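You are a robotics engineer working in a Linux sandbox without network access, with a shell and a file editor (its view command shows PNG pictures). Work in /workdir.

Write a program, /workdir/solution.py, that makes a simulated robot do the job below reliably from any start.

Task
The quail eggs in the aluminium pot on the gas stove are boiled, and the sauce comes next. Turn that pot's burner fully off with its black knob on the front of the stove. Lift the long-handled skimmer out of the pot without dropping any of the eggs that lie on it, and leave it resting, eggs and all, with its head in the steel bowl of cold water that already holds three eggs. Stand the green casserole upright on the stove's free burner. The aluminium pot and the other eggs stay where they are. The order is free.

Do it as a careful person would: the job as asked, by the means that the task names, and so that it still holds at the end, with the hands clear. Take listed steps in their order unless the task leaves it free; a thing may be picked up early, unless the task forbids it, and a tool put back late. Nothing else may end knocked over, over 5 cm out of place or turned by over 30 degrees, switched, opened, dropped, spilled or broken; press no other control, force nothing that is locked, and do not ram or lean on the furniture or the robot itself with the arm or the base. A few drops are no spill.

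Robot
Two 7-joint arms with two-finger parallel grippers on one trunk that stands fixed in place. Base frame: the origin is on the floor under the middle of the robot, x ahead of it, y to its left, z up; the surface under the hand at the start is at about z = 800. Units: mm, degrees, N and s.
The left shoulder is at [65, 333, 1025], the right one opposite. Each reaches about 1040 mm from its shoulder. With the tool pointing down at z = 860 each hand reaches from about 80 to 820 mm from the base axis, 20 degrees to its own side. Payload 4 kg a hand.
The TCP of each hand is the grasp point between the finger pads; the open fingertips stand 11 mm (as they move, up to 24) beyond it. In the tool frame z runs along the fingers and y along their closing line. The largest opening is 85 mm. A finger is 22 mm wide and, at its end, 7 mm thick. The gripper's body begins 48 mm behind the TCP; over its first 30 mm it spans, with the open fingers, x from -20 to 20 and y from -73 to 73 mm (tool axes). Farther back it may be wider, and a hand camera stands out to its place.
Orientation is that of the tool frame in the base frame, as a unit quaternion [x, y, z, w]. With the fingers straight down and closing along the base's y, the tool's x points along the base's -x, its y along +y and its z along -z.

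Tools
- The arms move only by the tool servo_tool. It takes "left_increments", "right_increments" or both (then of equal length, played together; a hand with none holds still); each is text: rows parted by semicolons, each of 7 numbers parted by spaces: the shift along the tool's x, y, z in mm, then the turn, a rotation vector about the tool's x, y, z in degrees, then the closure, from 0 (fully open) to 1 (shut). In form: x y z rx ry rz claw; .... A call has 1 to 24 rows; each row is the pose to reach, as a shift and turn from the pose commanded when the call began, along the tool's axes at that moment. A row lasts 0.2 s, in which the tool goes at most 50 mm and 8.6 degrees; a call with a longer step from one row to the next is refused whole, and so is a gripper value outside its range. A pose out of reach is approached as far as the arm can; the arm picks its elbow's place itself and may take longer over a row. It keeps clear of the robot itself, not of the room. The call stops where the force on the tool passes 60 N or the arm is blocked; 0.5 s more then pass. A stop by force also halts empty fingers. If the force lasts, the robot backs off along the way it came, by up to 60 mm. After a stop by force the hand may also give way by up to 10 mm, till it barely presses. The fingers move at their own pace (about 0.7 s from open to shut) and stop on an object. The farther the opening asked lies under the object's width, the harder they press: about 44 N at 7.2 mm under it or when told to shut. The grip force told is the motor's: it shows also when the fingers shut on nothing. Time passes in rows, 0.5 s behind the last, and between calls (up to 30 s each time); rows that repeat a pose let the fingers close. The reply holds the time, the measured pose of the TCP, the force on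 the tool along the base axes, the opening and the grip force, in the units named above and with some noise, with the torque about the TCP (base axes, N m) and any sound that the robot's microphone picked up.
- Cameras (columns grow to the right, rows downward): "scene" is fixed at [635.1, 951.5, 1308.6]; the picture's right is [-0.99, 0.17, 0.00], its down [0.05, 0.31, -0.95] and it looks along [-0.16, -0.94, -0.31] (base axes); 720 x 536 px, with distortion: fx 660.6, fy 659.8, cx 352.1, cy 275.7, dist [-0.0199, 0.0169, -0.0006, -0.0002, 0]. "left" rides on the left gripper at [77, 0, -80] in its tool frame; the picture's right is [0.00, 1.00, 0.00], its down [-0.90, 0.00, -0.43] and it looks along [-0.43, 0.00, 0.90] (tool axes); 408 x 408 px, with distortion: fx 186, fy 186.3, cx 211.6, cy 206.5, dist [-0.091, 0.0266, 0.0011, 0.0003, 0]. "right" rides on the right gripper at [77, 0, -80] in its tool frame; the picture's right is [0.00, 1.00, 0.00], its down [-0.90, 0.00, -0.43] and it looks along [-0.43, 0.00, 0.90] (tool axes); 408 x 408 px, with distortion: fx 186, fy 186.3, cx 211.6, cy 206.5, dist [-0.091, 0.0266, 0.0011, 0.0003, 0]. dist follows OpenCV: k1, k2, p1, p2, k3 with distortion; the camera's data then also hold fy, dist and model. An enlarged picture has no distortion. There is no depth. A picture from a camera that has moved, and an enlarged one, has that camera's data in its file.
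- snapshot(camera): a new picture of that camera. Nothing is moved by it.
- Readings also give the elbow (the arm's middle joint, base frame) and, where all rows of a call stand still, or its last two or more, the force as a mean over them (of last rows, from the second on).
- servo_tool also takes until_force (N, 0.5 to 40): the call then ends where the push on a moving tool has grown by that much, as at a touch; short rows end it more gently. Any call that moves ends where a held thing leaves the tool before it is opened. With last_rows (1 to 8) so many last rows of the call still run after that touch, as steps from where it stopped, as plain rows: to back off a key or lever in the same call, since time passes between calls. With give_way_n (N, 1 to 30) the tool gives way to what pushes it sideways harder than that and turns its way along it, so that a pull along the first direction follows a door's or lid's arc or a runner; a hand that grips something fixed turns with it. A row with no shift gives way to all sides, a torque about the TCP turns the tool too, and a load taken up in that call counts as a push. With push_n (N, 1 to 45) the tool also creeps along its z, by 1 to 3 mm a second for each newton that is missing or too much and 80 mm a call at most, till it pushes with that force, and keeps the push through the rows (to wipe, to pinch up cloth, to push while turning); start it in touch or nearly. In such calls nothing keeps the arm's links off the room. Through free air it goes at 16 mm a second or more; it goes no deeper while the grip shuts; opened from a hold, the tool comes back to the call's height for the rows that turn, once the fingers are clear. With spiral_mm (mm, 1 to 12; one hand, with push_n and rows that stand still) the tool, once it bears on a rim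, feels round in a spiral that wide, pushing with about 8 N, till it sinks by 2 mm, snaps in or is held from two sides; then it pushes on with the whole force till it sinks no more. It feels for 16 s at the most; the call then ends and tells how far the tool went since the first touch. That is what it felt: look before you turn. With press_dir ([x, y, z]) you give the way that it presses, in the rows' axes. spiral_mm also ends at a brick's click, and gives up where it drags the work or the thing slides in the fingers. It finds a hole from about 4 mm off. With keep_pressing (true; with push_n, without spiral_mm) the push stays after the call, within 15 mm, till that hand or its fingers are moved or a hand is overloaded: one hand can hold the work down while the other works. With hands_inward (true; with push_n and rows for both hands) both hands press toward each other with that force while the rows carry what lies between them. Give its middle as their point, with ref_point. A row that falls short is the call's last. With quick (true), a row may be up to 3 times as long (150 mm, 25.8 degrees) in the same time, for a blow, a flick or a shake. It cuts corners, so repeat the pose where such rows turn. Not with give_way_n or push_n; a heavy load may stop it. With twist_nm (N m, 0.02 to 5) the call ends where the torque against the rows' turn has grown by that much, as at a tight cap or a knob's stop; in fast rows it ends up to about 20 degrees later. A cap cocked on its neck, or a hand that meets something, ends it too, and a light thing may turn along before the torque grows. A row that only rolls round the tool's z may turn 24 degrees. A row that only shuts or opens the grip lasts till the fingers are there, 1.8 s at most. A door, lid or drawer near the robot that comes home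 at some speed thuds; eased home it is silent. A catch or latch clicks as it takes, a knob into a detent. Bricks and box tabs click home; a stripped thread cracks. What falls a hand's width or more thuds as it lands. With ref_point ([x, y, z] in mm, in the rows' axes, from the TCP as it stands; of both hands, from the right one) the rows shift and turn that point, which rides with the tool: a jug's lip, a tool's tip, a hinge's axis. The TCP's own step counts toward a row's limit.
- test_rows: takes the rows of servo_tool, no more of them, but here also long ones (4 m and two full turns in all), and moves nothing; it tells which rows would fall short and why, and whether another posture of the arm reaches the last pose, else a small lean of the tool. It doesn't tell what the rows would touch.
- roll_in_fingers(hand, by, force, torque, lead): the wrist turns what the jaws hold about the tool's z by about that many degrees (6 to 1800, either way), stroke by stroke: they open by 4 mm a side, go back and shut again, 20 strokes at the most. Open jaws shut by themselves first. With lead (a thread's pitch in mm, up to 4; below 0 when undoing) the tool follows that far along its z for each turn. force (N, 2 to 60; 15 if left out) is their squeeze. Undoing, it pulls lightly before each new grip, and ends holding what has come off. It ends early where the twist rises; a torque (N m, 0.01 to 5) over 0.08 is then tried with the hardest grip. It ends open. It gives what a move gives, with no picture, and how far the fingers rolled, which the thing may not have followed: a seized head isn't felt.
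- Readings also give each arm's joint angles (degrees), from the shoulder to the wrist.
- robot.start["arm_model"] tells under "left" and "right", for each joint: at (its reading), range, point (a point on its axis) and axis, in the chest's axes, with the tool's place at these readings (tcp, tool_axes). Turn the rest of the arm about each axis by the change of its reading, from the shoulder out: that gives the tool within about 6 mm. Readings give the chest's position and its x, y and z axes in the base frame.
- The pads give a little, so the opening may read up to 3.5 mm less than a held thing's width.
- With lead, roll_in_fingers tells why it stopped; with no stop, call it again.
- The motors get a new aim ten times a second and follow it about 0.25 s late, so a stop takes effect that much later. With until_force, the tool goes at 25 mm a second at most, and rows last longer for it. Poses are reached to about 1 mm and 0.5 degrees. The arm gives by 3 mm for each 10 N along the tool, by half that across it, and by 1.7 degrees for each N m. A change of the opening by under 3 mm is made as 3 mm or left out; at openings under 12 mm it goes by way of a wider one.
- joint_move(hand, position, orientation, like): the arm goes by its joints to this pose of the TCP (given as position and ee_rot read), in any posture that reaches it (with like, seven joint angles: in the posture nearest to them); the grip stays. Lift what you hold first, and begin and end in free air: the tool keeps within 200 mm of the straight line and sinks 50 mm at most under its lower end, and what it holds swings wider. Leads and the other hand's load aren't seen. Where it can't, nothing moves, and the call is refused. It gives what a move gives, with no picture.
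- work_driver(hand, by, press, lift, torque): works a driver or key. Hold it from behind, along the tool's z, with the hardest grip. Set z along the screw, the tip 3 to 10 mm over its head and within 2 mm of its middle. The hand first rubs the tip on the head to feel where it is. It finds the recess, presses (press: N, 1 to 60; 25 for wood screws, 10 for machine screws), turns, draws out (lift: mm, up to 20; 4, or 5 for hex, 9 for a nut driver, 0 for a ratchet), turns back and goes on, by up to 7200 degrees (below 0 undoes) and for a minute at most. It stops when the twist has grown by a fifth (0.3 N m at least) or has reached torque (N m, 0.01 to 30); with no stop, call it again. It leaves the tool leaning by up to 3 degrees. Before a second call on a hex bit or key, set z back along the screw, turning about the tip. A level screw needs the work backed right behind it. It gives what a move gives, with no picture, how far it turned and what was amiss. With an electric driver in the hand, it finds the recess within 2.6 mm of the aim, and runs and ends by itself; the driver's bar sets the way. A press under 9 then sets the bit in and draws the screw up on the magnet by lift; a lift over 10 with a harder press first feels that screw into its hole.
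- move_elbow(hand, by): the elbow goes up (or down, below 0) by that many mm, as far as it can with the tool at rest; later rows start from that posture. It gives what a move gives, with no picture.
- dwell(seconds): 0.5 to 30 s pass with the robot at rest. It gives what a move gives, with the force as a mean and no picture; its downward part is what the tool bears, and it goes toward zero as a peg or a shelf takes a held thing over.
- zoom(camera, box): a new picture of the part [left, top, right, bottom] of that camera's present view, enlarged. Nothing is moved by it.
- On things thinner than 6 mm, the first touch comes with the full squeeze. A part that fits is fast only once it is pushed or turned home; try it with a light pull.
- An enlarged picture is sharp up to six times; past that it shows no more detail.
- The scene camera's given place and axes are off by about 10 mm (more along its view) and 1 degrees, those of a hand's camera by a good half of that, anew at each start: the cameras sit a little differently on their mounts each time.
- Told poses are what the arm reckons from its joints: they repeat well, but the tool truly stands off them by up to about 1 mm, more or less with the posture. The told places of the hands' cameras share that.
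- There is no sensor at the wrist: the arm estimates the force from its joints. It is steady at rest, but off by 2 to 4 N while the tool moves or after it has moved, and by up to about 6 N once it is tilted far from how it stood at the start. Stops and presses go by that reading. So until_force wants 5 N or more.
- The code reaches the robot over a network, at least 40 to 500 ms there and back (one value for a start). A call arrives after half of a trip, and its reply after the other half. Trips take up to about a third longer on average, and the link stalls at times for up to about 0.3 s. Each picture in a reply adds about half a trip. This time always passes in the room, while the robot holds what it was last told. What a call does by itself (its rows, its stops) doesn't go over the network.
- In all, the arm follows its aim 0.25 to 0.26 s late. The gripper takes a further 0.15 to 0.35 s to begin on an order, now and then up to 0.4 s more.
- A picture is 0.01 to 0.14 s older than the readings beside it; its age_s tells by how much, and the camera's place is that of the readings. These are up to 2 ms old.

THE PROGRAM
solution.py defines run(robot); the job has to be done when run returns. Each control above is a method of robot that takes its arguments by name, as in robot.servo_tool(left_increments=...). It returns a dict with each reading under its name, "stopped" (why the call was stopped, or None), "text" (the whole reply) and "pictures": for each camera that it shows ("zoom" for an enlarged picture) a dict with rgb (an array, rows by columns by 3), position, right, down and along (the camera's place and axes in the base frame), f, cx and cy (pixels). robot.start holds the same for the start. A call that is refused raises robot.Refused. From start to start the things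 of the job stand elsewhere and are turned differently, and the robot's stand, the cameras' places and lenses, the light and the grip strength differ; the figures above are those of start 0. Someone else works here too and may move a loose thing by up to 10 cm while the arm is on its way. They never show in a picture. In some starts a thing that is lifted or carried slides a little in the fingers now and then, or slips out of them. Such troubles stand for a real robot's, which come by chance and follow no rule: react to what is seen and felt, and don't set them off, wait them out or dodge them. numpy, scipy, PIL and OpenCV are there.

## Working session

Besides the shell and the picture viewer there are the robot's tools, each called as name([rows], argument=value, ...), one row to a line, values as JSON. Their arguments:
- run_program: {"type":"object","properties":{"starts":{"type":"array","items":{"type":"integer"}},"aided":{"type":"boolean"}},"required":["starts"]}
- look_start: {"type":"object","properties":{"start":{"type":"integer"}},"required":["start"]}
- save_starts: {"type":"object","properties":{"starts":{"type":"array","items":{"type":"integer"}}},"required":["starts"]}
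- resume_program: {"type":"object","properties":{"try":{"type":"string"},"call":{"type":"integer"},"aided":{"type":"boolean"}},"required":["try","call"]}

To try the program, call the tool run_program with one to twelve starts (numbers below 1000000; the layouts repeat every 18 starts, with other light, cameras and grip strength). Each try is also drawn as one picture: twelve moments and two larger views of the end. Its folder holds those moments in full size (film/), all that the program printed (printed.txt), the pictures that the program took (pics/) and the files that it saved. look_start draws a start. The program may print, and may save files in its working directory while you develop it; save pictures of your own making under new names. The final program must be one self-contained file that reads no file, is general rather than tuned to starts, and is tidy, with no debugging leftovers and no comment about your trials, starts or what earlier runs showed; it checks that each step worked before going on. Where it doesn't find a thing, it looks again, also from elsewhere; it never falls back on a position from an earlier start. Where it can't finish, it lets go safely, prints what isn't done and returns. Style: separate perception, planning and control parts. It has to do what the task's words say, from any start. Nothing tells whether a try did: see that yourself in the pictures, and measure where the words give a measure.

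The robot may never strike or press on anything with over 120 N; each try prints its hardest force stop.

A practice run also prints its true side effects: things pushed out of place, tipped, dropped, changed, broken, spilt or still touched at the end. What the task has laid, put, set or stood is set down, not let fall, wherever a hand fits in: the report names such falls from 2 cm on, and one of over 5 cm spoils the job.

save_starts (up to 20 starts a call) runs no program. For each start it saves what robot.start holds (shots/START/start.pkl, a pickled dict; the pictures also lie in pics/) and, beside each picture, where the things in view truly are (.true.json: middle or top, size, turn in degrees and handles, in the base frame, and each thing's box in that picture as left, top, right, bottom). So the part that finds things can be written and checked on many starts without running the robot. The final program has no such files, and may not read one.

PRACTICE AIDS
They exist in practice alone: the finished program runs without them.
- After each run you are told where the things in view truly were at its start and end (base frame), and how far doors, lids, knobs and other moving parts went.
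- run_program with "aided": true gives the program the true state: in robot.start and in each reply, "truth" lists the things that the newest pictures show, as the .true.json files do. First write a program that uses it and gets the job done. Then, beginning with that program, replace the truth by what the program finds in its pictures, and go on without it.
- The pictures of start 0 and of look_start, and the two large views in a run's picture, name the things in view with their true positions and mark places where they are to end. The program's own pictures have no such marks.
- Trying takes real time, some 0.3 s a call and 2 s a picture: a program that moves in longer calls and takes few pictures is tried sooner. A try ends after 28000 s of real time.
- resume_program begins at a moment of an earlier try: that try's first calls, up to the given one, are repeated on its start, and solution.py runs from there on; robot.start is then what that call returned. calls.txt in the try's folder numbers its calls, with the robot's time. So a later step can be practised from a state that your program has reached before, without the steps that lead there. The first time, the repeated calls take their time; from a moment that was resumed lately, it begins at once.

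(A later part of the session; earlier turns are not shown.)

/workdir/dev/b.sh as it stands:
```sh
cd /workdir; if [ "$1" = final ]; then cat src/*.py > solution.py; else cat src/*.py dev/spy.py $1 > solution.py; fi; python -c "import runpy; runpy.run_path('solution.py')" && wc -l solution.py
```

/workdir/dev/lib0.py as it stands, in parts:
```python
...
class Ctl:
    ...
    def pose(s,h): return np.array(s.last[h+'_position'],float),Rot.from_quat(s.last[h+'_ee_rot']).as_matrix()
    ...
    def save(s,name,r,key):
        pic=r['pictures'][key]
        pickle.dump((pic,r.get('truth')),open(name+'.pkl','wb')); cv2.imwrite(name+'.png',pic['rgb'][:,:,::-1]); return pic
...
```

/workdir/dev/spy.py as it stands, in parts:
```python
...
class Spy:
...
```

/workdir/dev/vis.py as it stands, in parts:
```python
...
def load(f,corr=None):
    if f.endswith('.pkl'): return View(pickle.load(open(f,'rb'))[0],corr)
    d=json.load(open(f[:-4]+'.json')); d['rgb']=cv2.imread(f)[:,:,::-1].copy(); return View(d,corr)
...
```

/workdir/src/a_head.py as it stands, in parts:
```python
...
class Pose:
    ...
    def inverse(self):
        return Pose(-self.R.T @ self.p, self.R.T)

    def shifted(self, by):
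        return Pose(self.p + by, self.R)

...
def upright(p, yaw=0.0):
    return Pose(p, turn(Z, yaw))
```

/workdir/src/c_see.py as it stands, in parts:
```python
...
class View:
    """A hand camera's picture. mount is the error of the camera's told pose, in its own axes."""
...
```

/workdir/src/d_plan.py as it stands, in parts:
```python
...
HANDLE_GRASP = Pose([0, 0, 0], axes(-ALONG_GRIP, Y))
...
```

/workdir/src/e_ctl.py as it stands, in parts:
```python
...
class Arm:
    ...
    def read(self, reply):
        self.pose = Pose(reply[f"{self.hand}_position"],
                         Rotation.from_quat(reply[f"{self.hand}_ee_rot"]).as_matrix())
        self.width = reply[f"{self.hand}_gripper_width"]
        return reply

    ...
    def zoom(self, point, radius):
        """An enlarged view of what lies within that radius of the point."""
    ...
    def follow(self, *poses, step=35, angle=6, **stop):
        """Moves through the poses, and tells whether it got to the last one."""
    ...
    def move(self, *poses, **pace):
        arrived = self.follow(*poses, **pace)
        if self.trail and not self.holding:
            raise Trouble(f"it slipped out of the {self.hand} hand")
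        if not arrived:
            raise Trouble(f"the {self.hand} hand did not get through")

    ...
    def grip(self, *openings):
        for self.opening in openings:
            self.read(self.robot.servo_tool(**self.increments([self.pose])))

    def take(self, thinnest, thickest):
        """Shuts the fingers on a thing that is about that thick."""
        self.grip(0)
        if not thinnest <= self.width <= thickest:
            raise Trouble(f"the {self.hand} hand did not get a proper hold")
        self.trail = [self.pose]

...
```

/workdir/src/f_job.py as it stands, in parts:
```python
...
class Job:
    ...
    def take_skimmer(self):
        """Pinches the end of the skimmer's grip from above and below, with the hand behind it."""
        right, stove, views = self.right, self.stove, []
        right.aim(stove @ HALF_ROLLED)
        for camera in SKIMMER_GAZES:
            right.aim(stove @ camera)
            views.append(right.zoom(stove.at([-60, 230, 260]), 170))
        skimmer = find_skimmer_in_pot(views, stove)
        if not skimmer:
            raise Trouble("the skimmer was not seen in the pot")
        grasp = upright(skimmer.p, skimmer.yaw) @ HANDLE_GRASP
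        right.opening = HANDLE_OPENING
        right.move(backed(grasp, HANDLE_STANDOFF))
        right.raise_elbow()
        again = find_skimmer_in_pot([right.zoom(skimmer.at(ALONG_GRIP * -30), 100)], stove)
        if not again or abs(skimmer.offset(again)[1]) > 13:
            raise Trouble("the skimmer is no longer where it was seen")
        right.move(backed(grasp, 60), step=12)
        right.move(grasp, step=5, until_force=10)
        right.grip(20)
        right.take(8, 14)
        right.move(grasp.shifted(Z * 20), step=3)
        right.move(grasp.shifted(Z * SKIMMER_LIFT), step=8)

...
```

```bash
cd /workdir; python3 -c "
from PIL import Image, ImageOps
import glob, numpy as np
zs=sorted(glob.glob('runs/026_start117/pics/*_zoom.png'))[-3:]
a=np.min([np.array(Image.open(z).convert('RGB')) for z in zs],0)
W=Image.new('RGB',(520*3,520))
ims=[Image.fromarray(a),Image.open('runs/025_start117/pics/096_zoom.png').convert('RGB'),Image.open('runs/025_start117/pics/109_zoom.png').convert('RGB')]
for i,im in enumerate(ims):
    im=ImageOps.autocontrast(im.crop((20,20,388,388)),2).resize((520,520),Image.LANCZOS)
    W.paste(im,(i*520,0))
W.save('dev/m.jpg',quality=90)
"; grep -h "find_skimmer_in_pot" runs/016_*/dbg.txt runs/017*/dbg.txt | cut -c1-130 | head -50
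```

```text
   > find_skimmer_in_pot P([661.7, -7.9, 1103.9] y-121 t3) [0.9, 0.9, 0.89] 1.1s
   > find_skimmer_in_pot P([663.7, -5.9, 1102.5] y-114 t3) [0.83, 0.82, 0.8] 1.2s
   > find_skimmer_in_pot P([660.9, -8.4, 1104.4] y-120 t3) [0.87, 0.86, 0.63] 1.3s
   > find_skimmer_in_pot P([665.4, -12.8, 1103.9] y-123 t3) [0.82, 0.8, 0.8] 1.1s
   > find_skimmer_in_pot P([712.4, -59.3, 1102.7] y-121 t3) [0.83, 0.58, 0.51] 1.2s
   > find_skimmer_in_pot P([715.4, -52.4, 1100.0] y-115 t3) [0.89, 0.87, 0.85] 1.0s
   > find_skimmer_in_pot P([661.3, -7.7, 1103.3] y-121 t3) [0.84, 0.84, 0.62] 1.1s
   > find_skimmer_in_pot P([662.1, -5.7, 1102.5] y-115 t3) [0.93, 0.91, 0.83] 1.1s
   > find_skimmer_in_pot P([662.0, -7.4, 1103.4] y-121 t3) [0.83, 0.83, 0.63] 1.3s
   > find_skimmer_in_pot P([670.0, -10.0, 1102.3] y-127 t3) [0.88, 0.82, 0.8] 1.1s
   > find_skimmer_in_pot P([663.5, -8.9, 1104.9] y-121 t3) [0.87, 0.86, 0.71] 1.2s
   > find_skimmer_in_pot P([666.7, -13.5, 1105.1] y-121 t3) [0.88, 0.8, 0.78] 1.1s
   > find_skimmer_in_pot P([664.3, -5.6, 1102.0] y-120 t2) [0.86, 0.85, 0.55] 1.1s
   > find_skimmer_in_pot P([667.1, -8.5, 1103.2] y-118 t3) [0.89, 0.88, 0.87] 1.1s
   > find_skimmer_in_pot P([660.6, -5.9, 1104.8] y-120 t3) [0.89, 0.88, 0.88] 1.2s
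   > find_skimmer_in_pot P([662.5, -1.7, 1102.6] y-113 t3) [0.91, 0.9, 0.83] 1.0s
   > find_skimmer_in_pot P([712.1, -57.4, 1104.3] y-120 t3) [0.84, 0.84, 0.63] 1.1s
   > find_skimmer_in_pot P([712.2, -52.5, 1102.0] y-115 t3) [0.84, 0.84, 0.83] 1.0s
   > find_skimmer_in_pot P([662.7, 44.7, 1103.1] y-121 t3) [0.84, 0.83, 0.56] 1.1s
   > find_skimmer_in_pot P([662.6, 43.0, 1104.2] y-118 t3) [0.93, 0.91, 0.89] 1.0s
   > find_skimmer_in_pot P([662.9, -8.0, 1104.8] y-121 t3) [0.82, 0.82, 0.49] 1.2s
   > find_skimmer_in_pot P([663.2, -7.4, 1104.6] y-118 t3) [0.95, 0.89, 0.85] 1.1s
   > find_skimmer_in_pot P([662.6, -8.1, 1103.1] y-121 t3) [0.82, 0.82, 0.54] 1.2s
   > find_skimmer_in_pot P([665.2, -11.3, 1103.3] y-120 t3) [0.8, 0.77, 0.73] 1.1s
   > find_skimmer_in_pot P([662.2, 40.9, 1103.4] y-121 t2) [0.83, 0.57, 0.52] 1.1s
   > find_skimmer_in_pot P([664.5, 36.3, 1104.9] y-125 t3) [0.89, 0.88, 0.85] 1.0s
   > find_skimmer_in_pot P([711.7, -7.1, 1104.2] y-120 t3) [0.86, 0.85, 0.56] 1.0s
   > find_skimmer_in_pot P([713.0, -3.4, 1102.1] y-115 t3) [0.87, 0.85, 0.82] 1.1s
   > find_skimmer_in_pot P([661.2, 41.8, 1102.5] y-121 t3) [0.85, 0.5, 0.47] 1.1s
   > find_skimmer_in_pot P([660.1, 38.8, 1104.2] y-115 t3) [0.89, 0.85, 0.8] 1.0s
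   > find_skimmer_in_pot P([663.3, -58.4, 1104.7] y-121 t3) [0.9, 0.9, 0.6] 1.1s
   > find_skimmer_in_pot P([663.5, -56.4, 1103.7] y-115 t3) [0.88, 0.84, 0.77] 0.9s
   > find_skimmer_in_pot P([663.4, -6.7, 1103.7] y-121 t3) [0.89, 0.89, 0.67] 1.1s
   > find_skimmer_in_pot P([664.8, -6.6, 1103.5] y-115 t3) [0.84, 0.83, 0.83] 1.0s
   > find_skimmer_in_pot P([662.8, -57.4, 1104.8] y-121 t3) [0.93, 0.93, 0.64] 1.0s
   > find_skimmer_in_pot P([662.7, -55.9, 1103.9] y-116 t3) [0.88, 0.83, 0.83] 1.1s
```

View /workdir/dev/m.jpg

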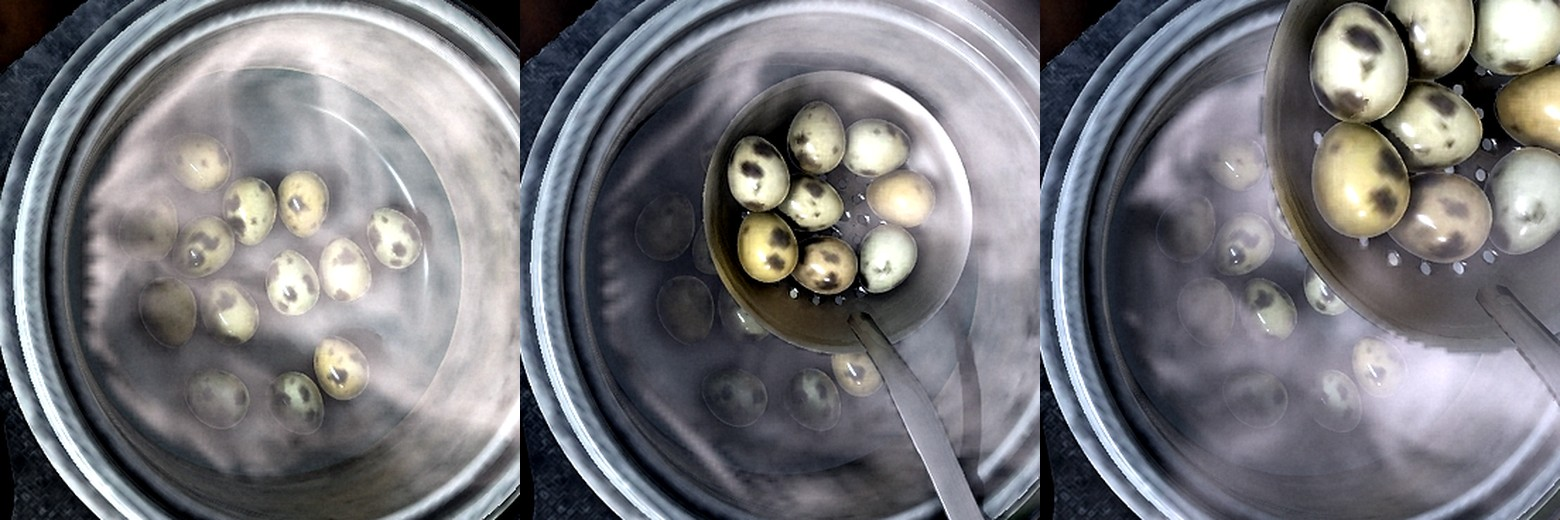

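```bash
cd /workdir; cat > dev/probe_pot3.py <<'EOF'

def run(robot):
    global _log
    _log=open('dbg.txt','w'); r=Spy(robot)
    def arm(h,op):
        a=Arm.__new__(Arm); a.robot,a.hand,a.trail,a.mount=r,h,[],np.zeros(6); a.read(rep); a.opening=op
        a.lens=View(robot.snapshot(camera=h)['pictures'][h],a.mount,85); a.camera=a.pose.inverse()@a.lens.told; return a
    rep=robot.dwell(seconds=0.5); L=arm('left',85); R=arm('right',0)
    pot=np.array([765,200,940.])
    R.follow(R.pose.shifted(np.array([-60,-170,10.])),step=8)
    for _ in range(3):
        L.zoom(pot,140); robot.dwell(seconds=3)
EOF
sh dev/b.sh dev/probe_pot3.py; tail -3 runs/025_start117/calls.txt
```

```text
1177 solution.py
89 161.3 s dwell
90 161.5 s zoom
91 161.6 s snapshot
```

resume_program(try="025_start117", call=91)

```text
start 117: the program ran to its end; ended at 179 s after 10 calls; force stops 0; side effects: skimmer is still touched; picture: runs/027_start117/film.png
truly, at the start (base frame, mm): left burner knob middle [539.0, 200.0, 851.0], turned to 100.0 degrees (shut 0.0, open 160.0); skimmer middle [735.0, 113.0, 1042.0], turned -121.0 degrees; steel bowl middle [376.0, 101.0, 843.0], turned 19.0 degrees; green casserole middle [380.0, -220.0, 865.0], turned -90.0 degrees; right burner top [765.0, -168.0, 928.0], turned -90.0 degrees; right burner knob middle [539.0, -168.0, 851.0], turned to 0.0 degrees (shut 0.0, open 160.0); lid middle [510.0, -400.0, 931.0], turned -100.0 degrees; single cream carton middle [510.0, -400.0, 866.0], turned -100.0 degrees; burner cap middle [765.0, -168.0, 908.0], turned -90.0 degrees; pan support middle [772.0, -178.0, 910.0], turned -54.0 degrees
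truly, at the end (base frame, mm): left burner knob middle [539.0, 200.0, 851.0], turned to 0.0 degrees (shut 0.0, open 160.0); skimmer middle [678.0, -44.0, 1172.0], turned -119.0 degrees; steel bowl middle [376.0, 101.0, 843.0], turned 19.0 degrees; green casserole middle [769.0, -176.0, 993.0], turned 110.0 degrees; right burner top [765.0, -168.0, 928.0], turned -90.0 degrees; quail egg middle [720.0, 94.0, 1123.0], turned 47.0 degrees; quail egg middle [747.0, 88.0, 1118.0], turned 41.0 degrees; quail egg middle [699.0, 71.0, 1119.0], turned 57.0 degrees; quail egg middle [727.0, 66.0, 1114.0], turned -53.0 degrees; quail egg middle [768.0, 67.0, 1119.0], turned -39.0 degrees; quail egg middle [711.0, 45.0, 1112.0], turned 122.0 degrees; quail egg middle [761.0, 43.0, 1116.0], turned 123.0 degrees; quail egg middle [735.0, 28.0, 1114.0], turned -155.0 degrees; aluminium pot middle [765.0, 200.0, 984.0], turned -90.0 degrees; pan support middle [765.0, 187.0, 910.0], turned -90.0 degrees; pan support middle [772.0, -178.0, 910.0], turned -54.0 degrees
truly, parts that move: left burner knob turns from 0 (shut) to 160 (open) degrees: 100 at the start, 0 to 100 on the way, 0 at the end; right burner knob turns from 0 (shut) to 160 (open) degrees: 0 at the start, 0 to 0 on the way, 0 at the end
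```

```bash
cd /workdir; python3 -c "
from PIL import Image, ImageOps
import glob, numpy as np
W=Image.new('RGB',(700*2,700))
for i,r in enumerate(['026','027']):
    zs=sorted(glob.glob(f'runs/{r}_start117/pics/*_zoom.png'))[-3:]
    a=np.min([np.array(Image.open(z).convert('RGB')) for z in zs],0)
    im=ImageOps.autocontrast(Image.fromarray(a).crop((20,20,388,388)),2).resize((700,700),Image.LANCZOS)
    W.paste(im,(i*700,0))
W.save('dev/m.jpg',quality=90)
"
```

```text
(no output)
```

View /workdir/dev/m.jpg

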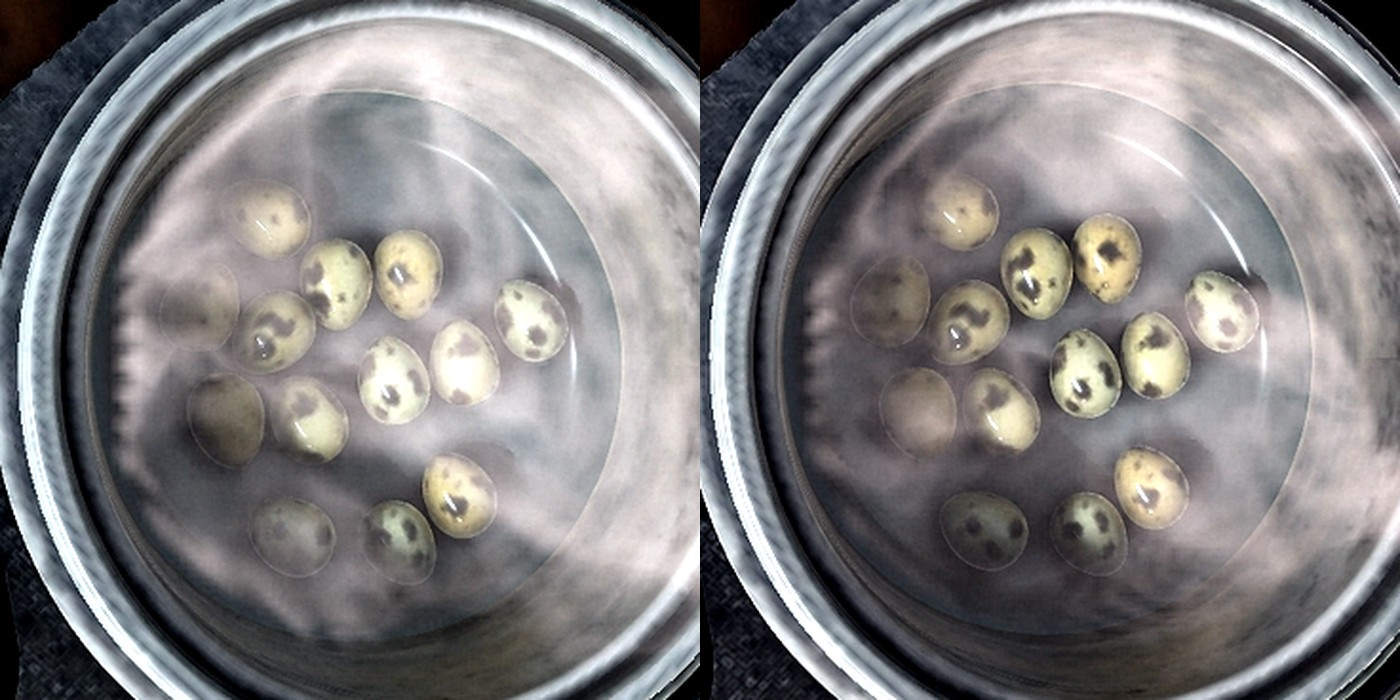

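```bash
cd /workdir; sed -n 69,82p runs/025_start117/calls.txt; cat > dev/probe_grip.tpl <<'EOF'

def run(robot):
    global _log
    _log=open('dbg.txt','w'); r=Spy(robot)
    def arm(h,op):
        a=Arm.__new__(Arm); a.robot,a.hand,a.trail,a.mount=r,h,[],np.zeros(6); a.read(rep); a.opening=op
        a.lens=View(robot.snapshot(camera=h)['pictures'][h],a.mount,85); a.camera=a.pose.inverse()@a.lens.told; return a
    rep=robot.dwell(seconds=0.5); R=arm('right',45); L=arm('left',85)
    pot=np.array([765,200,940.]); e0=[]
    def eggs(tag):
        t=robot.snapshot(camera='left').get('truth',[])
        e=np.mean([x['centre'] for x in t if 'egg' in x['name'] and x['centre'][2]>=960],0); e0.append(e)
        print(tag,R.width,[(x['centre'],x['yaw'],x['tilt'],x['foot_top_z']) for x in t if x['name']=='skimmer'],(e-e0[0]).round(1),sum('egg' in x['name'] and x['centre'][2]>=960 for x in t))
    g=R.pose; eggs('open')
#BODY
    R.move(g.shifted(Z*115),step=8); eggs('+115')
    R.follow(R.pose.shifted(np.array([-60,-170,10.])),step=12)
    for _ in range(3):
        L.zoom(pot,140); robot.dwell(seconds=2)
EOF
cat > dev/pg.sh <<'EOF'
cd /workdir; python3 - "$1" <<'PY'
import sys
open('dev/probe_grip.py','w').write(open('dev/probe_grip.tpl').read().replace('#BODY','    '+sys.argv[1]))
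PY
sh dev/b.sh dev/probe_grip.py
EOF
sh dev/pg.sh "R.take(8,14); eggs('shut'); R.move(g.shifted(Z*20),step=3); eggs('+20')"
```

```text
69 133.2 s servo_tool
70 134.3 s dwell
71 134.4 s snapshot
72 134.5 s snapshot
73 137.2 s servo_tool
74 141.4 s servo_tool
75 141.4 s zoom
76 141.6 s snapshot
77 143.0 s servo_tool
78 143.1 s zoom
79 143.2 s snapshot
80 145.1 s servo_tool
81 145.2 s zoom
82 145.3 s snapshot
1184 solution.py
```

resume_program(try="025_start117", call=76, aided=true)

```text
start 117: the program ran to its end; ended at 163 s after 17 calls; force stops 0; side effects: skimmer is still touched; picture: runs/028_start117/film.png
truly, at the start (base frame, mm): left burner knob middle [539.0, 200.0, 851.0], turned to 100.0 degrees (shut 0.0, open 160.0); skimmer middle [735.0, 113.0, 1042.0], turned -121.0 degrees; steel bowl middle [376.0, 101.0, 843.0], turned 19.0 degrees; green casserole middle [380.0, -220.0, 865.0], turned -90.0 degrees; right burner top [765.0, -168.0, 928.0], turned -90.0 degrees; right burner knob middle [539.0, -168.0, 851.0], turned to 0.0 degrees (shut 0.0, open 160.0); lid middle [510.0, -400.0, 931.0], turned -100.0 degrees; single cream carton middle [510.0, -400.0, 866.0], turned -100.0 degrees; burner cap middle [765.0, -168.0, 908.0], turned -90.0 degrees; pan support middle [772.0, -178.0, 910.0], turned -54.0 degrees
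truly, at the end (base frame, mm): left burner knob middle [539.0, 200.0, 851.0], turned to 0.0 degrees (shut 0.0, open 160.0); skimmer middle [677.0, -55.0, 1174.0], turned -121.0 degrees; steel bowl middle [376.0, 101.0, 843.0], turned 19.0 degrees; green casserole middle [769.0, -176.0, 993.0], turned 110.0 degrees; right burner top [765.0, -168.0, 928.0], turned -90.0 degrees; quail egg middle [723.0, 82.0, 1123.0], turned 46.0 degrees; quail egg middle [750.0, 76.0, 1118.0], turned 37.0 degrees; quail egg middle [702.0, 58.0, 1119.0], turned 56.0 degrees; quail egg middle [730.0, 54.0, 1113.0], turned -53.0 degrees; quail egg middle [769.0, 53.0, 1119.0], turned -45.0 degrees; quail egg middle [714.0, 32.0, 1112.0], turned 121.0 degrees; quail egg middle [763.0, 29.0, 1116.0], turned 109.0 degrees; aluminium pot middle [765.0, 200.0, 984.0], turned -90.0 degrees; quail egg middle [737.0, 13.0, 1115.0], turned -158.0 degrees; pan support middle [765.0, 187.0, 910.0], turned -90.0 degrees; pan support middle [772.0, -178.0, 910.0], turned -54.0 degrees
truly, parts that move: left burner knob turns from 0 (shut) to 160 (open) degrees: 100 at the start, 0 to 100 on the way, 0 at the end; right burner knob turns from 0 (shut) to 160 (open) degrees: 0 at the start, 0 to 0 on the way, 0 at the end
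open 44.8 [([735.0, 113.0, 1042.0], -121.0, 3, [956.0, 1128.0])] [0. 0. 0.] 8
shut 10.9 [([736.0, 114.0, 1046.0], -121.0, 0, [966.0, 1125.0])] [0.6 3.6 7.2] 8
+20 10.9 [([736.0, 114.0, 1069.0], -121.0, 1, [988.0, 1151.0])] [ 1.5  4.9 34.1] 8
+115 10.9 [([737.0, 115.0, 1163.0], -121.0, 1, [1084.0, 1243.0])] [  2.1   5.  127.2] 8
```

```bash
cd /workdir; sh dev/pg.sh "g=g.shifted(-Z*4); R.move(g,step=2); eggs('low'); R.take(8,14); eggs('shut'); R.move(g.shifted(Z*20),step=3); eggs('+20')"
```

```text
1184 solution.py
```

resume_program(try="025_start117", call=76, aided=true)

```text
start 117: the program ran to its end; ended at 164 s after 19 calls; force stops 0; side effects: skimmer is still touched; picture: runs/029_start117/film.png
truly, at the start (base frame, mm): left burner knob middle [539.0, 200.0, 851.0], turned to 100.0 degrees (shut 0.0, open 160.0); skimmer middle [735.0, 113.0, 1042.0], turned -121.0 degrees; steel bowl middle [376.0, 101.0, 843.0], turned 19.0 degrees; green casserole middle [380.0, -220.0, 865.0], turned -90.0 degrees; right burner top [765.0, -168.0, 928.0], turned -90.0 degrees; right burner knob middle [539.0, -168.0, 851.0], turned to 0.0 degrees (shut 0.0, open 160.0); lid middle [510.0, -400.0, 931.0], turned -100.0 degrees; single cream carton middle [510.0, -400.0, 866.0], turned -100.0 degrees; burner cap middle [765.0, -168.0, 908.0], turned -90.0 degrees; pan support middle [772.0, -178.0, 910.0], turned -54.0 degrees
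truly, at the end (base frame, mm): left burner knob middle [539.0, 200.0, 851.0], turned to 0.0 degrees (shut 0.0, open 160.0); skimmer middle [677.0, -51.0, 1168.0], turned -120.0 degrees; steel bowl middle [376.0, 101.0, 843.0], turned 19.0 degrees; green casserole middle [769.0, -176.0, 993.0], turned 110.0 degrees; right burner top [765.0, -168.0, 928.0], turned -90.0 degrees; quail egg middle [720.0, 85.0, 1118.0], turned 50.0 degrees; quail egg middle [747.0, 80.0, 1112.0], turned 34.0 degrees; quail egg middle [700.0, 61.0, 1114.0], turned 58.0 degrees; quail egg middle [728.0, 57.0, 1108.0], turned -55.0 degrees; quail egg middle [767.0, 58.0, 1113.0], turned -41.0 degrees; quail egg middle [713.0, 35.0, 1106.0], turned 122.0 degrees; quail egg middle [761.0, 33.0, 1110.0], turned 119.0 degrees; aluminium pot middle [765.0, 200.0, 984.0], turned -90.0 degrees; quail egg middle [736.0, 16.0, 1110.0], turned -160.0 degrees; pan support middle [765.0, 187.0, 910.0], turned -90.0 degrees; pan support middle [772.0, -178.0, 910.0], turned -54.0 degrees
truly, parts that move: left burner knob turns from 0 (shut) to 160 (open) degrees: 100 at the start, 0 to 100 on the way, 0 at the end; right burner knob turns from 0 (shut) to 160 (open) degrees: 0 at the start, 0 to 0 on the way, 0 at the end
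open 44.8 [([735.0, 113.0, 1042.0], -121.0, 3, [956.0, 1128.0])] [0. 0. 0.] 8
low 44.8 [([735.0, 113.0, 1042.0], -121.0, 3, [956.0, 1128.0])] [0. 0. 0.] 8
shut 10.9 [([736.0, 118.0, 1040.0], -120.0, 0, [961.0, 1119.0])] [-0.8  8.2  2.2] 8
+20 10.9 [([736.0, 118.0, 1063.0], -120.0, 1, [982.0, 1145.0])] [-0.5  9.  28.1] 8
+115 10.9 [([737.0, 118.0, 1158.0], -120.0, 1, [1078.0, 1238.0])] [  0.9   9.2 121.9] 8
```

```bash
cd /workdir; sh dev/pg.sh "g=g.shifted(Z*4); R.move(g,step=2); eggs('high'); R.take(8,14); eggs('shut'); R.move(g.shifted(Z*20),step=3); eggs('+20')"
```

```text
1184 solution.py
```

resume_program(try="025_start117", call=76, aided=true)

```text
start 117: the program ran to its end; ended at 164 s after 19 calls; force stops 0; side effects: skimmer is still touched; picture: runs/030_start117/film.png
truly, at the start (base frame, mm): left burner knob middle [539.0, 200.0, 851.0], turned to 100.0 degrees (shut 0.0, open 160.0); skimmer middle [735.0, 113.0, 1042.0], turned -121.0 degrees; steel bowl middle [376.0, 101.0, 843.0], turned 19.0 degrees; green casserole middle [380.0, -220.0, 865.0], turned -90.0 degrees; right burner top [765.0, -168.0, 928.0], turned -90.0 degrees; right burner knob middle [539.0, -168.0, 851.0], turned to 0.0 degrees (shut 0.0, open 160.0); lid middle [510.0, -400.0, 931.0], turned -100.0 degrees; single cream carton middle [510.0, -400.0, 866.0], turned -100.0 degrees; burner cap middle [765.0, -168.0, 908.0], turned -90.0 degrees; pan support middle [772.0, -178.0, 910.0], turned -54.0 degrees
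truly, at the end (base frame, mm): left burner knob middle [539.0, 200.0, 851.0], turned to 0.0 degrees (shut 0.0, open 160.0); skimmer middle [678.0, -53.0, 1175.0], turned -121.0 degrees; steel bowl middle [376.0, 101.0, 843.0], turned 19.0 degrees; green casserole middle [769.0, -176.0, 993.0], turned 110.0 degrees; right burner top [765.0, -168.0, 928.0], turned -90.0 degrees; quail egg middle [725.0, 82.0, 1122.0], turned 44.0 degrees; quail egg middle [752.0, 75.0, 1118.0], turned 39.0 degrees; quail egg middle [703.0, 59.0, 1119.0], turned 58.0 degrees; quail egg middle [731.0, 54.0, 1113.0], turned -52.0 degrees; quail egg middle [772.0, 54.0, 1119.0], turned -42.0 degrees; quail egg middle [716.0, 33.0, 1112.0], turned 121.0 degrees; quail egg middle [764.0, 29.0, 1117.0], turned 110.0 degrees; aluminium pot middle [765.0, 200.0, 984.0], turned -90.0 degrees; quail egg middle [739.0, 14.0, 1116.0], turned -160.0 degrees; pan support middle [765.0, 187.0, 910.0], turned -90.0 degrees; pan support middle [772.0, -178.0, 910.0], turned -54.0 degrees
truly, parts that move: left burner knob turns from 0 (shut) to 160 (open) degrees: 100 at the start, 0 to 100 on the way, 0 at the end; right burner knob turns from 0 (shut) to 160 (open) degrees: 0 at the start, 0 to 0 on the way, 0 at the end
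open 44.8 [([735.0, 113.0, 1042.0], -121.0, 3, [956.0, 1128.0])] [0. 0. 0.] 8
high 44.8 [([735.0, 113.0, 1042.0], -121.0, 3, [956.0, 1128.0])] [0. 0. 0.] 8
shut 10.9 [([737.0, 116.0, 1049.0], -121.0, 0, [970.0, 1128.0])] [ 2.4  4.2 10.6] 8
+20 10.9 [([737.0, 117.0, 1073.0], -121.0, 1, [991.0, 1154.0])] [ 3.   6.8 37.9] 8
+115 10.9 [([738.0, 117.0, 1166.0], -121.0, 1, [1086.0, 1245.0])] [  4.1   6.1 129.6] 8
```

```bash
cd /workdir; python3 -c "
from PIL import Image, ImageOps, ImageDraw
import glob, numpy as np
W=Image.new('RGB',(500*3,800))
for i,r in enumerate(['026','027','029','028','030']):
    zs=sorted(glob.glob(f'runs/{r}_start117/pics/*_zoom.png'))[-3:]
    a=np.min([np.array(Image.open(z).convert('RGB')) for z in zs],0)
    im=ImageOps.autocontrast(Image.fromarray(a).crop((130,100,330,260)),2).resize((500,400),Image.LANCZOS)
    ImageDraw.Draw(im).text((5,5),r,fill='red')
    W.paste(im,((i%3)*500,(i//3)*400))
W.save('dev/m.jpg',quality=90)
"
```

```text
(no output)
```

View /workdir/dev/m.jpg

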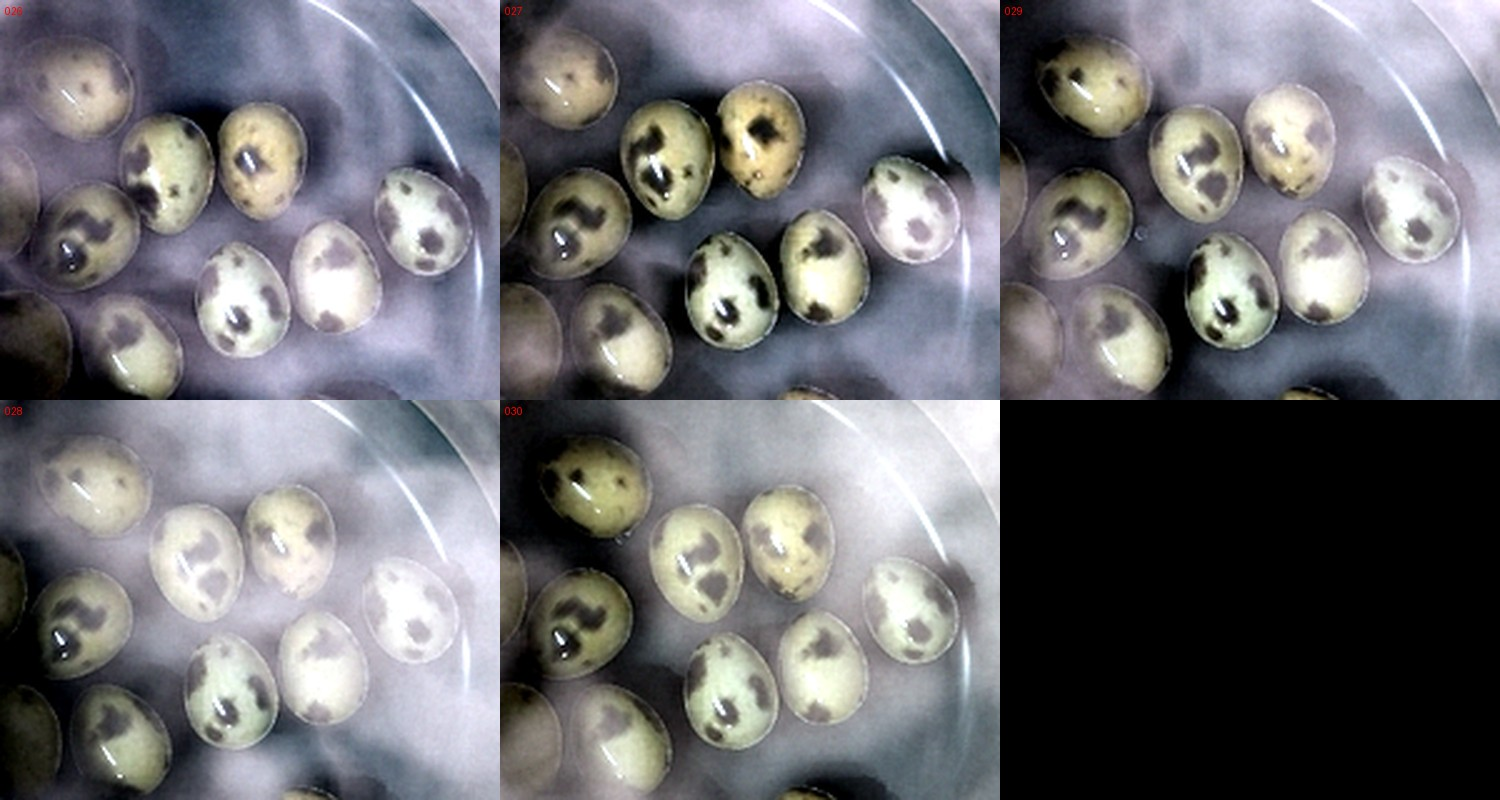

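```bash
cd /workdir; python3 - <<'EOF'
s=open('src/f_job.py').read()
old="""        grasp = upright(skimmer.p, skimmer.yaw) @ HANDLE_GRASP
"""
new="""        grasp = upright(skimmer.p + Z * 2, skimmer.yaw) @ HANDLE_GRASP
"""
assert old in s; s=s.replace(old,new)
old="""        right.grip(20)
        right.take(8, 14)
"""
new="""        right.take(8, 14)
"""
assert old in s; s=s.replace(old,new)
old='''        """Pinches the end of the skimmer's grip from above and below, with the hand behind it."""
'''
new='''        """Pinches the end of the skimmer's grip from above and below, with the hand behind it.

        The fingers shut in one go and a little high, which lifts the head straight off the eggs
        that it lies on.
        """
'''
assert old in s; s=s.replace(old,new)
open('src/f_job.py','w').write(s)
EOF
cat > dev/probe_eggs2.py <<'EOF'

def run(robot):
    global _log
    _log=open('dbg.txt','w'); r=Spy(robot)
    def arm(h,op):
        a=Arm.__new__(Arm); a.robot,a.hand,a.trail,a.mount=r,h,[],np.zeros(6); a.read(rep); a.opening=op
        a.lens=View(robot.snapshot(camera=h)['pictures'][h],a.mount,85); a.camera=a.pose.inverse()@a.lens.told; return a
    rep=robot.dwell(seconds=0.5); R=arm('right',50); L=arm('left',85)
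    robot.dwell(seconds=3); L.zoom(np.array([376,101,830.]),120)
    R.move(R.pose.shifted(Z*2)); R.grip(0); print(R.width)
    R.follow(R.pose.shifted(Z*60),step=3); R.follow(R.pose.shifted(Z*160),step=8)
    L.zoom(np.array([376,101,830.]),120)
EOF
sh dev/b.sh dev/probe_eggs2.py
```

```text
1180 solution.py
```

resume_program(try="022_start117", call=87, aided=true)

```text
start 117: the program ran to its end; ended at 185 s after 10 calls; force stops 0; side effects: quail egg was pushed out of place; quail egg was pushed out of place; skimmer is still touched; picture: runs/031_start117/film.png
truly, at the start (base frame, mm): left burner knob middle [539.0, 200.0, 851.0], turned to 100.0 degrees (shut 0.0, open 160.0); skimmer middle [735.0, 113.0, 1042.0], turned -121.0 degrees; steel bowl middle [376.0, 101.0, 843.0], turned 19.0 degrees; green casserole middle [380.0, -220.0, 865.0], turned -90.0 degrees; right burner top [765.0, -168.0, 928.0], turned -90.0 degrees; right burner knob middle [539.0, -168.0, 851.0], turned to 0.0 degrees (shut 0.0, open 160.0); lid middle [510.0, -400.0, 931.0], turned -100.0 degrees; single cream carton middle [510.0, -400.0, 866.0], turned -100.0 degrees; burner cap middle [765.0, -168.0, 908.0], turned -90.0 degrees; pan support middle [772.0, -178.0, 910.0], turned -54.0 degrees
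truly, at the end (base frame, mm): left burner knob middle [539.0, 200.0, 851.0], turned to 0.0 degrees (shut 0.0, open 160.0); skimmer middle [385.0, 6.0, 1117.0], turned -84.0 degrees; steel bowl middle [376.0, 101.0, 843.0], turned 19.0 degrees; green casserole middle [769.0, -176.0, 993.0], turned 110.0 degrees; quail egg middle [366.0, 160.0, 1083.0], turned 78.0 degrees; quail egg middle [395.0, 154.0, 1083.0], turned -2.0 degrees; quail egg middle [340.0, 149.0, 1086.0], turned 73.0 degrees; quail egg middle [361.0, 131.0, 1075.0], turned -21.0 degrees; quail egg middle [403.0, 130.0, 1076.0], turned 150.0 degrees; quail egg middle [336.0, 118.0, 1079.0], turned 91.0 degrees; quail egg middle [390.0, 104.0, 1071.0], turned -121.0 degrees; quail egg middle [360.0, 105.0, 1070.0], turned 154.0 degrees; right burner knob middle [539.0, -168.0, 851.0], turned to 0.0 degrees (shut 0.0, open 160.0); lid middle [510.0, -400.0, 931.0], turned -100.0 degrees; single cream carton middle [510.0, -400.0, 866.0], turned -100.0 degrees; aluminium pot middle [765.0, 200.0, 984.0], turned -90.0 degrees
truly, parts that move: left burner knob turns from 0 (shut) to 160 (open) degrees: 100 at the start, 0 to 100 on the way, 0 at the end; right burner knob turns from 0 (shut) to 160 (open) degrees: 0 at the start, 0 to 0 on the way, 0 at the end
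10.9
```

```bash
cd /workdir; python3 -c "
from PIL import Image, ImageOps, ImageDraw
import glob, numpy as np
W=Image.new('RGB',(500*3,500))
zs=sorted(glob.glob(f'runs/031_start117/pics/*_zoom.png'))[-2:]
for i,z in enumerate(['runs/023_start117/pics/115_zoom.png',zs[1],zs[0]]):
    im=Image.open(z).convert('RGB'); im=(im.crop((100,130,310,340)) if i<2 else im).resize((500,500),Image.LANCZOS)
    W.paste(im,(i*500,0))
W.save('dev/m.jpg',quality=90)
"
```

```text
(no output)
```

View /workdir/dev/m.jpg

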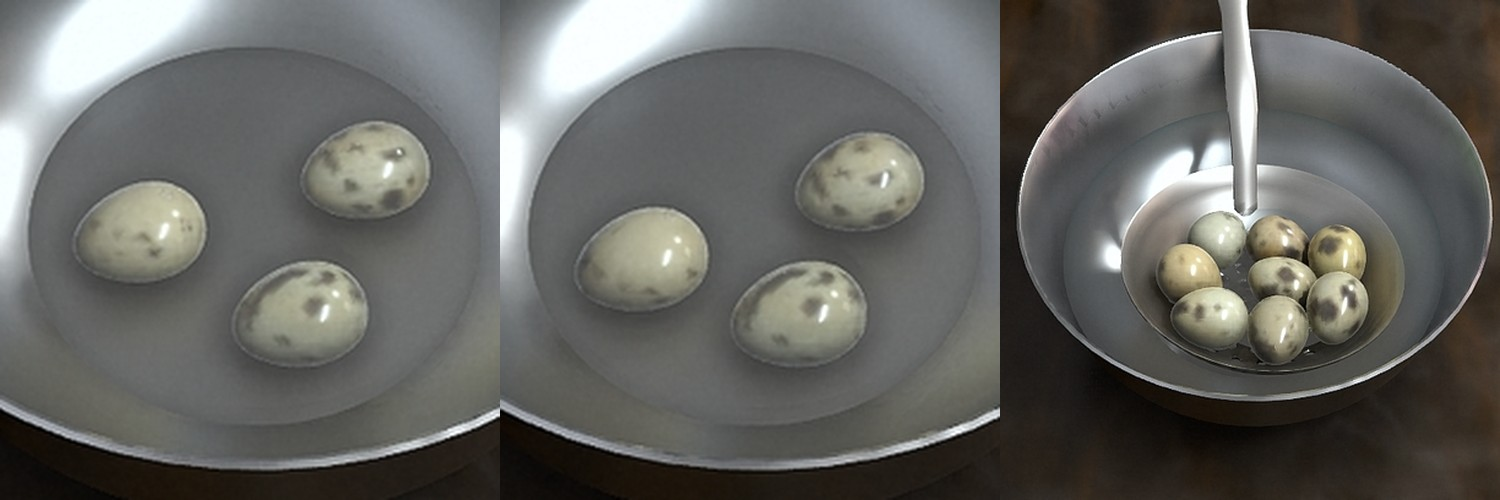

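```bash
cd /workdir; grep -v "knob\|casser\|carton\|burner\|alumin" runs/031_start117/dbg.txt | cut -c1-200; grep -v "knob\|casser\|carton\|burner\|alumin" runs/026_start117/dbg.txt | cut -c1-200 | head -4; python3 - <<'EOF'
import pickle,glob,numpy as np
for r in ('026','031'):
    f=sorted(glob.glob(f'runs/{r}_start117/p*.pkl'))[0]
    pic,t=pickle.load(open(f,'rb'))
    print(f,[(x['name'],x['centre'],x.get('yaw'),x.get('tilt'),x.get('foot_top_z')) for x in t if x['name'] in('quail egg','skimmer')])
EOF
sed -n 1,60p src/b1_things.py
```

```text
0 start r t 168.1 [396.7, -159.4, 933.8] F [-2.8, -3.1, -2.3] w 50.4 0 J [-7, 46, 18, 122, -68, 92, 82]  
      # skimmer [[384.0, 5.0, 895.0], -82.0, 10]
      # steel bowl [[376.0, 101.0, 843.0], 19.0, 0]
1 zoom {'camera': 'left', 'box': [166, 173, 256, 263]}
2 servo r t 173.9 [396.6, -159.4, 935.9] F [-2.8, -3.5, -2.8] w 50.4 0 J [-7, 46, 18, 122, -68, 92, 82]  
3 servo r t 175.5 [396.5, -159.4, 935.4] F [-3.1, -2.6, -2.7] w 10.9 35 J [-7, 46, 18, 122, -68, 92, 82]  
      # skimmer [[383.0, 6.0, 896.0], -84.0, 9]
4 servo r t 180.1 [396.9, -160.3, 995.4] F [-2.1, -3.5, -7.2] w 10.9 36 J [-6, 37, 20, 121, -66, 95, 74]  
      # skimmer [[384.0, 5.0, 957.0], -84.0, 9]
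5 servo r t 184.8 [397.3, -159.7, 1155.6] F [-2.9, -2.6, -7.2] w 10.9 36 J [-5, 17, 20, 111, -66, 104, 45]  
      # skimmer [[385.0, 6.0, 1117.0], -84.0, 9]
6 zoom {'camera': 'left', 'box': [166, 173, 256, 263]}
0 start r t 164.5 [396.7, -159.4, 933.6] F [-3.6, -2.4, -5.7] w 10.9 36 J [-7, 46, 18, 122, -68, 92, 82]  
      # skimmer [[385.0, -2.0, 897.0], -86.0, 9]
      # steel bowl [[376.0, 101.0, 843.0], 19.0, 0]
1 servo l t 168.3 [516.6, 356.0, 1228.3] F [1.0, 3.0, 1.7] w 85.1 0 J [-37, -3, 2, 110, -71, 67, 100]  
runs/026_start117/p003.pkl [('skimmer', [385.0, -2.0, 897.0], -86.0, 9, [792.0, 1003.0]), ('quail egg', [393.0, 96.0, 852.0], -123.0, 165, [834.0, 869.0]), ('quail egg', [363.0, 98.0, 850.0], 153.0, 147, [829.0, 871.0]), ('quail egg', [339.0, 111.0, 859.0], 90.0, 175, [845.0, 874.0]), ('quail egg', [406.0, 122.0, 857.0], 149.0, 55, [832.0, 882.0]), ('quail egg', [364.0, 123.0, 855.0], -23.0, 76, [836.0, 874.0]), ('quail egg', [344.0, 142.0, 867.0], 72.0, 115, [848.0, 886.0]), ('quail egg', [399.0, 146.0, 863.0], -4.0, 106, [846.0, 880.0])]
runs/031_start117/p001.pkl [('skimmer', [384.0, 5.0, 895.0], -82.0, 10, [788.0, 1002.0]), ('quail egg', [393.0, 104.0, 850.0], -118.0, 161, [831.0, 869.0]), ('quail egg', [364.0, 104.0, 845.0], 156.0, 142, [822.0, 867.0]), ('quail egg', [338.0, 116.0, 851.0], 92.0, 173, [835.0, 867.0]), ('quail egg', [404.0, 130.0, 856.0], 149.0, 55, [831.0, 881.0]), ('quail egg', [363.0, 129.0, 849.0], -21.0, 79, [830.0, 869.0]), ('quail egg', [340.0, 147.0, 859.0], 75.0, 109, [841.0, 876.0]), ('quail egg', [395.0, 154.0, 861.0], -1.0, 106, [843.0, 879.0]), ('quail egg', [366.0, 159.0, 858.0], 81.0, 85, [839.0, 877.0])]
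COUNTER_Z = 800

# The stove, from the counter under its free burner; x points to its back.
BURNER_TOP = 128
LIT_BURNER = np.array([0, 368, 0])
STOVE_FRONT, STOVE_TOP = -217.4, 90.5
KNOB_GRIP = np.array([-241, 368, 51])
FREE_KNOB, KNOB_RADIUS, KNOB_TOP = np.array([-228, 0, 0]), 22, 70
CAP, TRAY = ring(35.2, 112.3, DARK_INSIDE, 36), ring(132.4, 94.4, BRIGHT_INSIDE)
PAN_SUPPORT = (ring(112.6, 96.2, DARK_INSIDE, radius=3.15)
               + ring(112.6, 96.2, BRIGHT_INSIDE, radius=-3.15))
BURNER = CAP + TRAY + PAN_SUPPORT
STOVE = (BURNER + TRAY.shifted(LIT_BURNER).part(slice(29, 70))
         + line([STOVE_FRONT, 520, STOVE_TOP], [STOVE_FRONT, -150, STOVE_TOP], EITHER, 90)
         + line([-200, -165.3, STOVE_TOP], [130, -165.3, STOVE_TOP], BRIGHT_INSIDE, 30))

# The casserole, from the middle of its base; x points to one of its ears.
CASSEROLE_RADIUS, CASSEROLE_HEIGHT = 158, 131
MOST_SWING = 13.5  # of its wall in the holding hand's picture; it then hangs some 20 degrees askew
FROM_EAR = np.abs(wrap(np.arange(120) * 3.0, 180))
CASSEROLE = ring(
    np.interp(FROM_EAR, [0, 4, 8, 12, 16, 20, 25, 30, 40, 50, 70],
              [156.6, 156.3, 154.0, 148.4, 140.5, 132.3, 125.2, 121.9, 119.1, 117.5, 116.2]),
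    np.interp(FROM_EAR, [0, 10, 20, 30, 55], [129.0, 126.7, 119.0, 114.8, 113.0]),
    BRIGHT_INSIDE, 120, radius=2)

# The bowl, from the middle of its base.
BOWL_RADIUS, BOWL_HEIGHT = 105, 86
BOWL = ring(103, 84.5, BRIGHT_INSIDE, radius=1)

CARTON_RADIUS, CARTON_HEIGHT = 42, 135

# The skimmer with its head level, from the place where it is gripped; x points to the grip's end.
ALONG_GRIP = turn(Y, -24) @ X
HEAD_MIDDLE = np.array([-257.3, 0, -103.8])
HEAD = ring(62.5, 0, EITHER, radius=0.5)
SHANK = [ALONG_GRIP * s + Y * w for s, w in zip(np.arange(-82, -140, -6), np.interp(
    np.arange(82, 140, 6), [82, 100, 138], [12, 12, 7]))]
HANDLE = (line(ALONG_GRIP * 30, ALONG_GRIP * -66, DARK_INSIDE, 24, 3, (0, 7, 1.7))
          + line(ALONG_GRIP * -66, ALONG_GRIP * 30, DARK_INSIDE, 24, 3, (0, 7, 1.7))
          + line(ALONG_GRIP * 33 - Y * 6, ALONG_GRIP * 33 + Y * 6, EITHER, 6, 3, (0, 0, 1.5))
          + line(ALONG_GRIP * -75 + [0, 7, 4.7], ALONG_GRIP * -75 + [0, -7, 4.7], DARK_INSIDE, 8)
          + curve(SHANK, EITHER) + curve(np.array(SHANK)[::-1] * [1, -1, 1], EITHER))
LOADED_AREA = 4000  # mm2; the skimmer's eggs cover more than this, the bowl's own three far less
SKIMMER_IN_POT = Pose([230, 19, 304], turn(Y, -3))
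```

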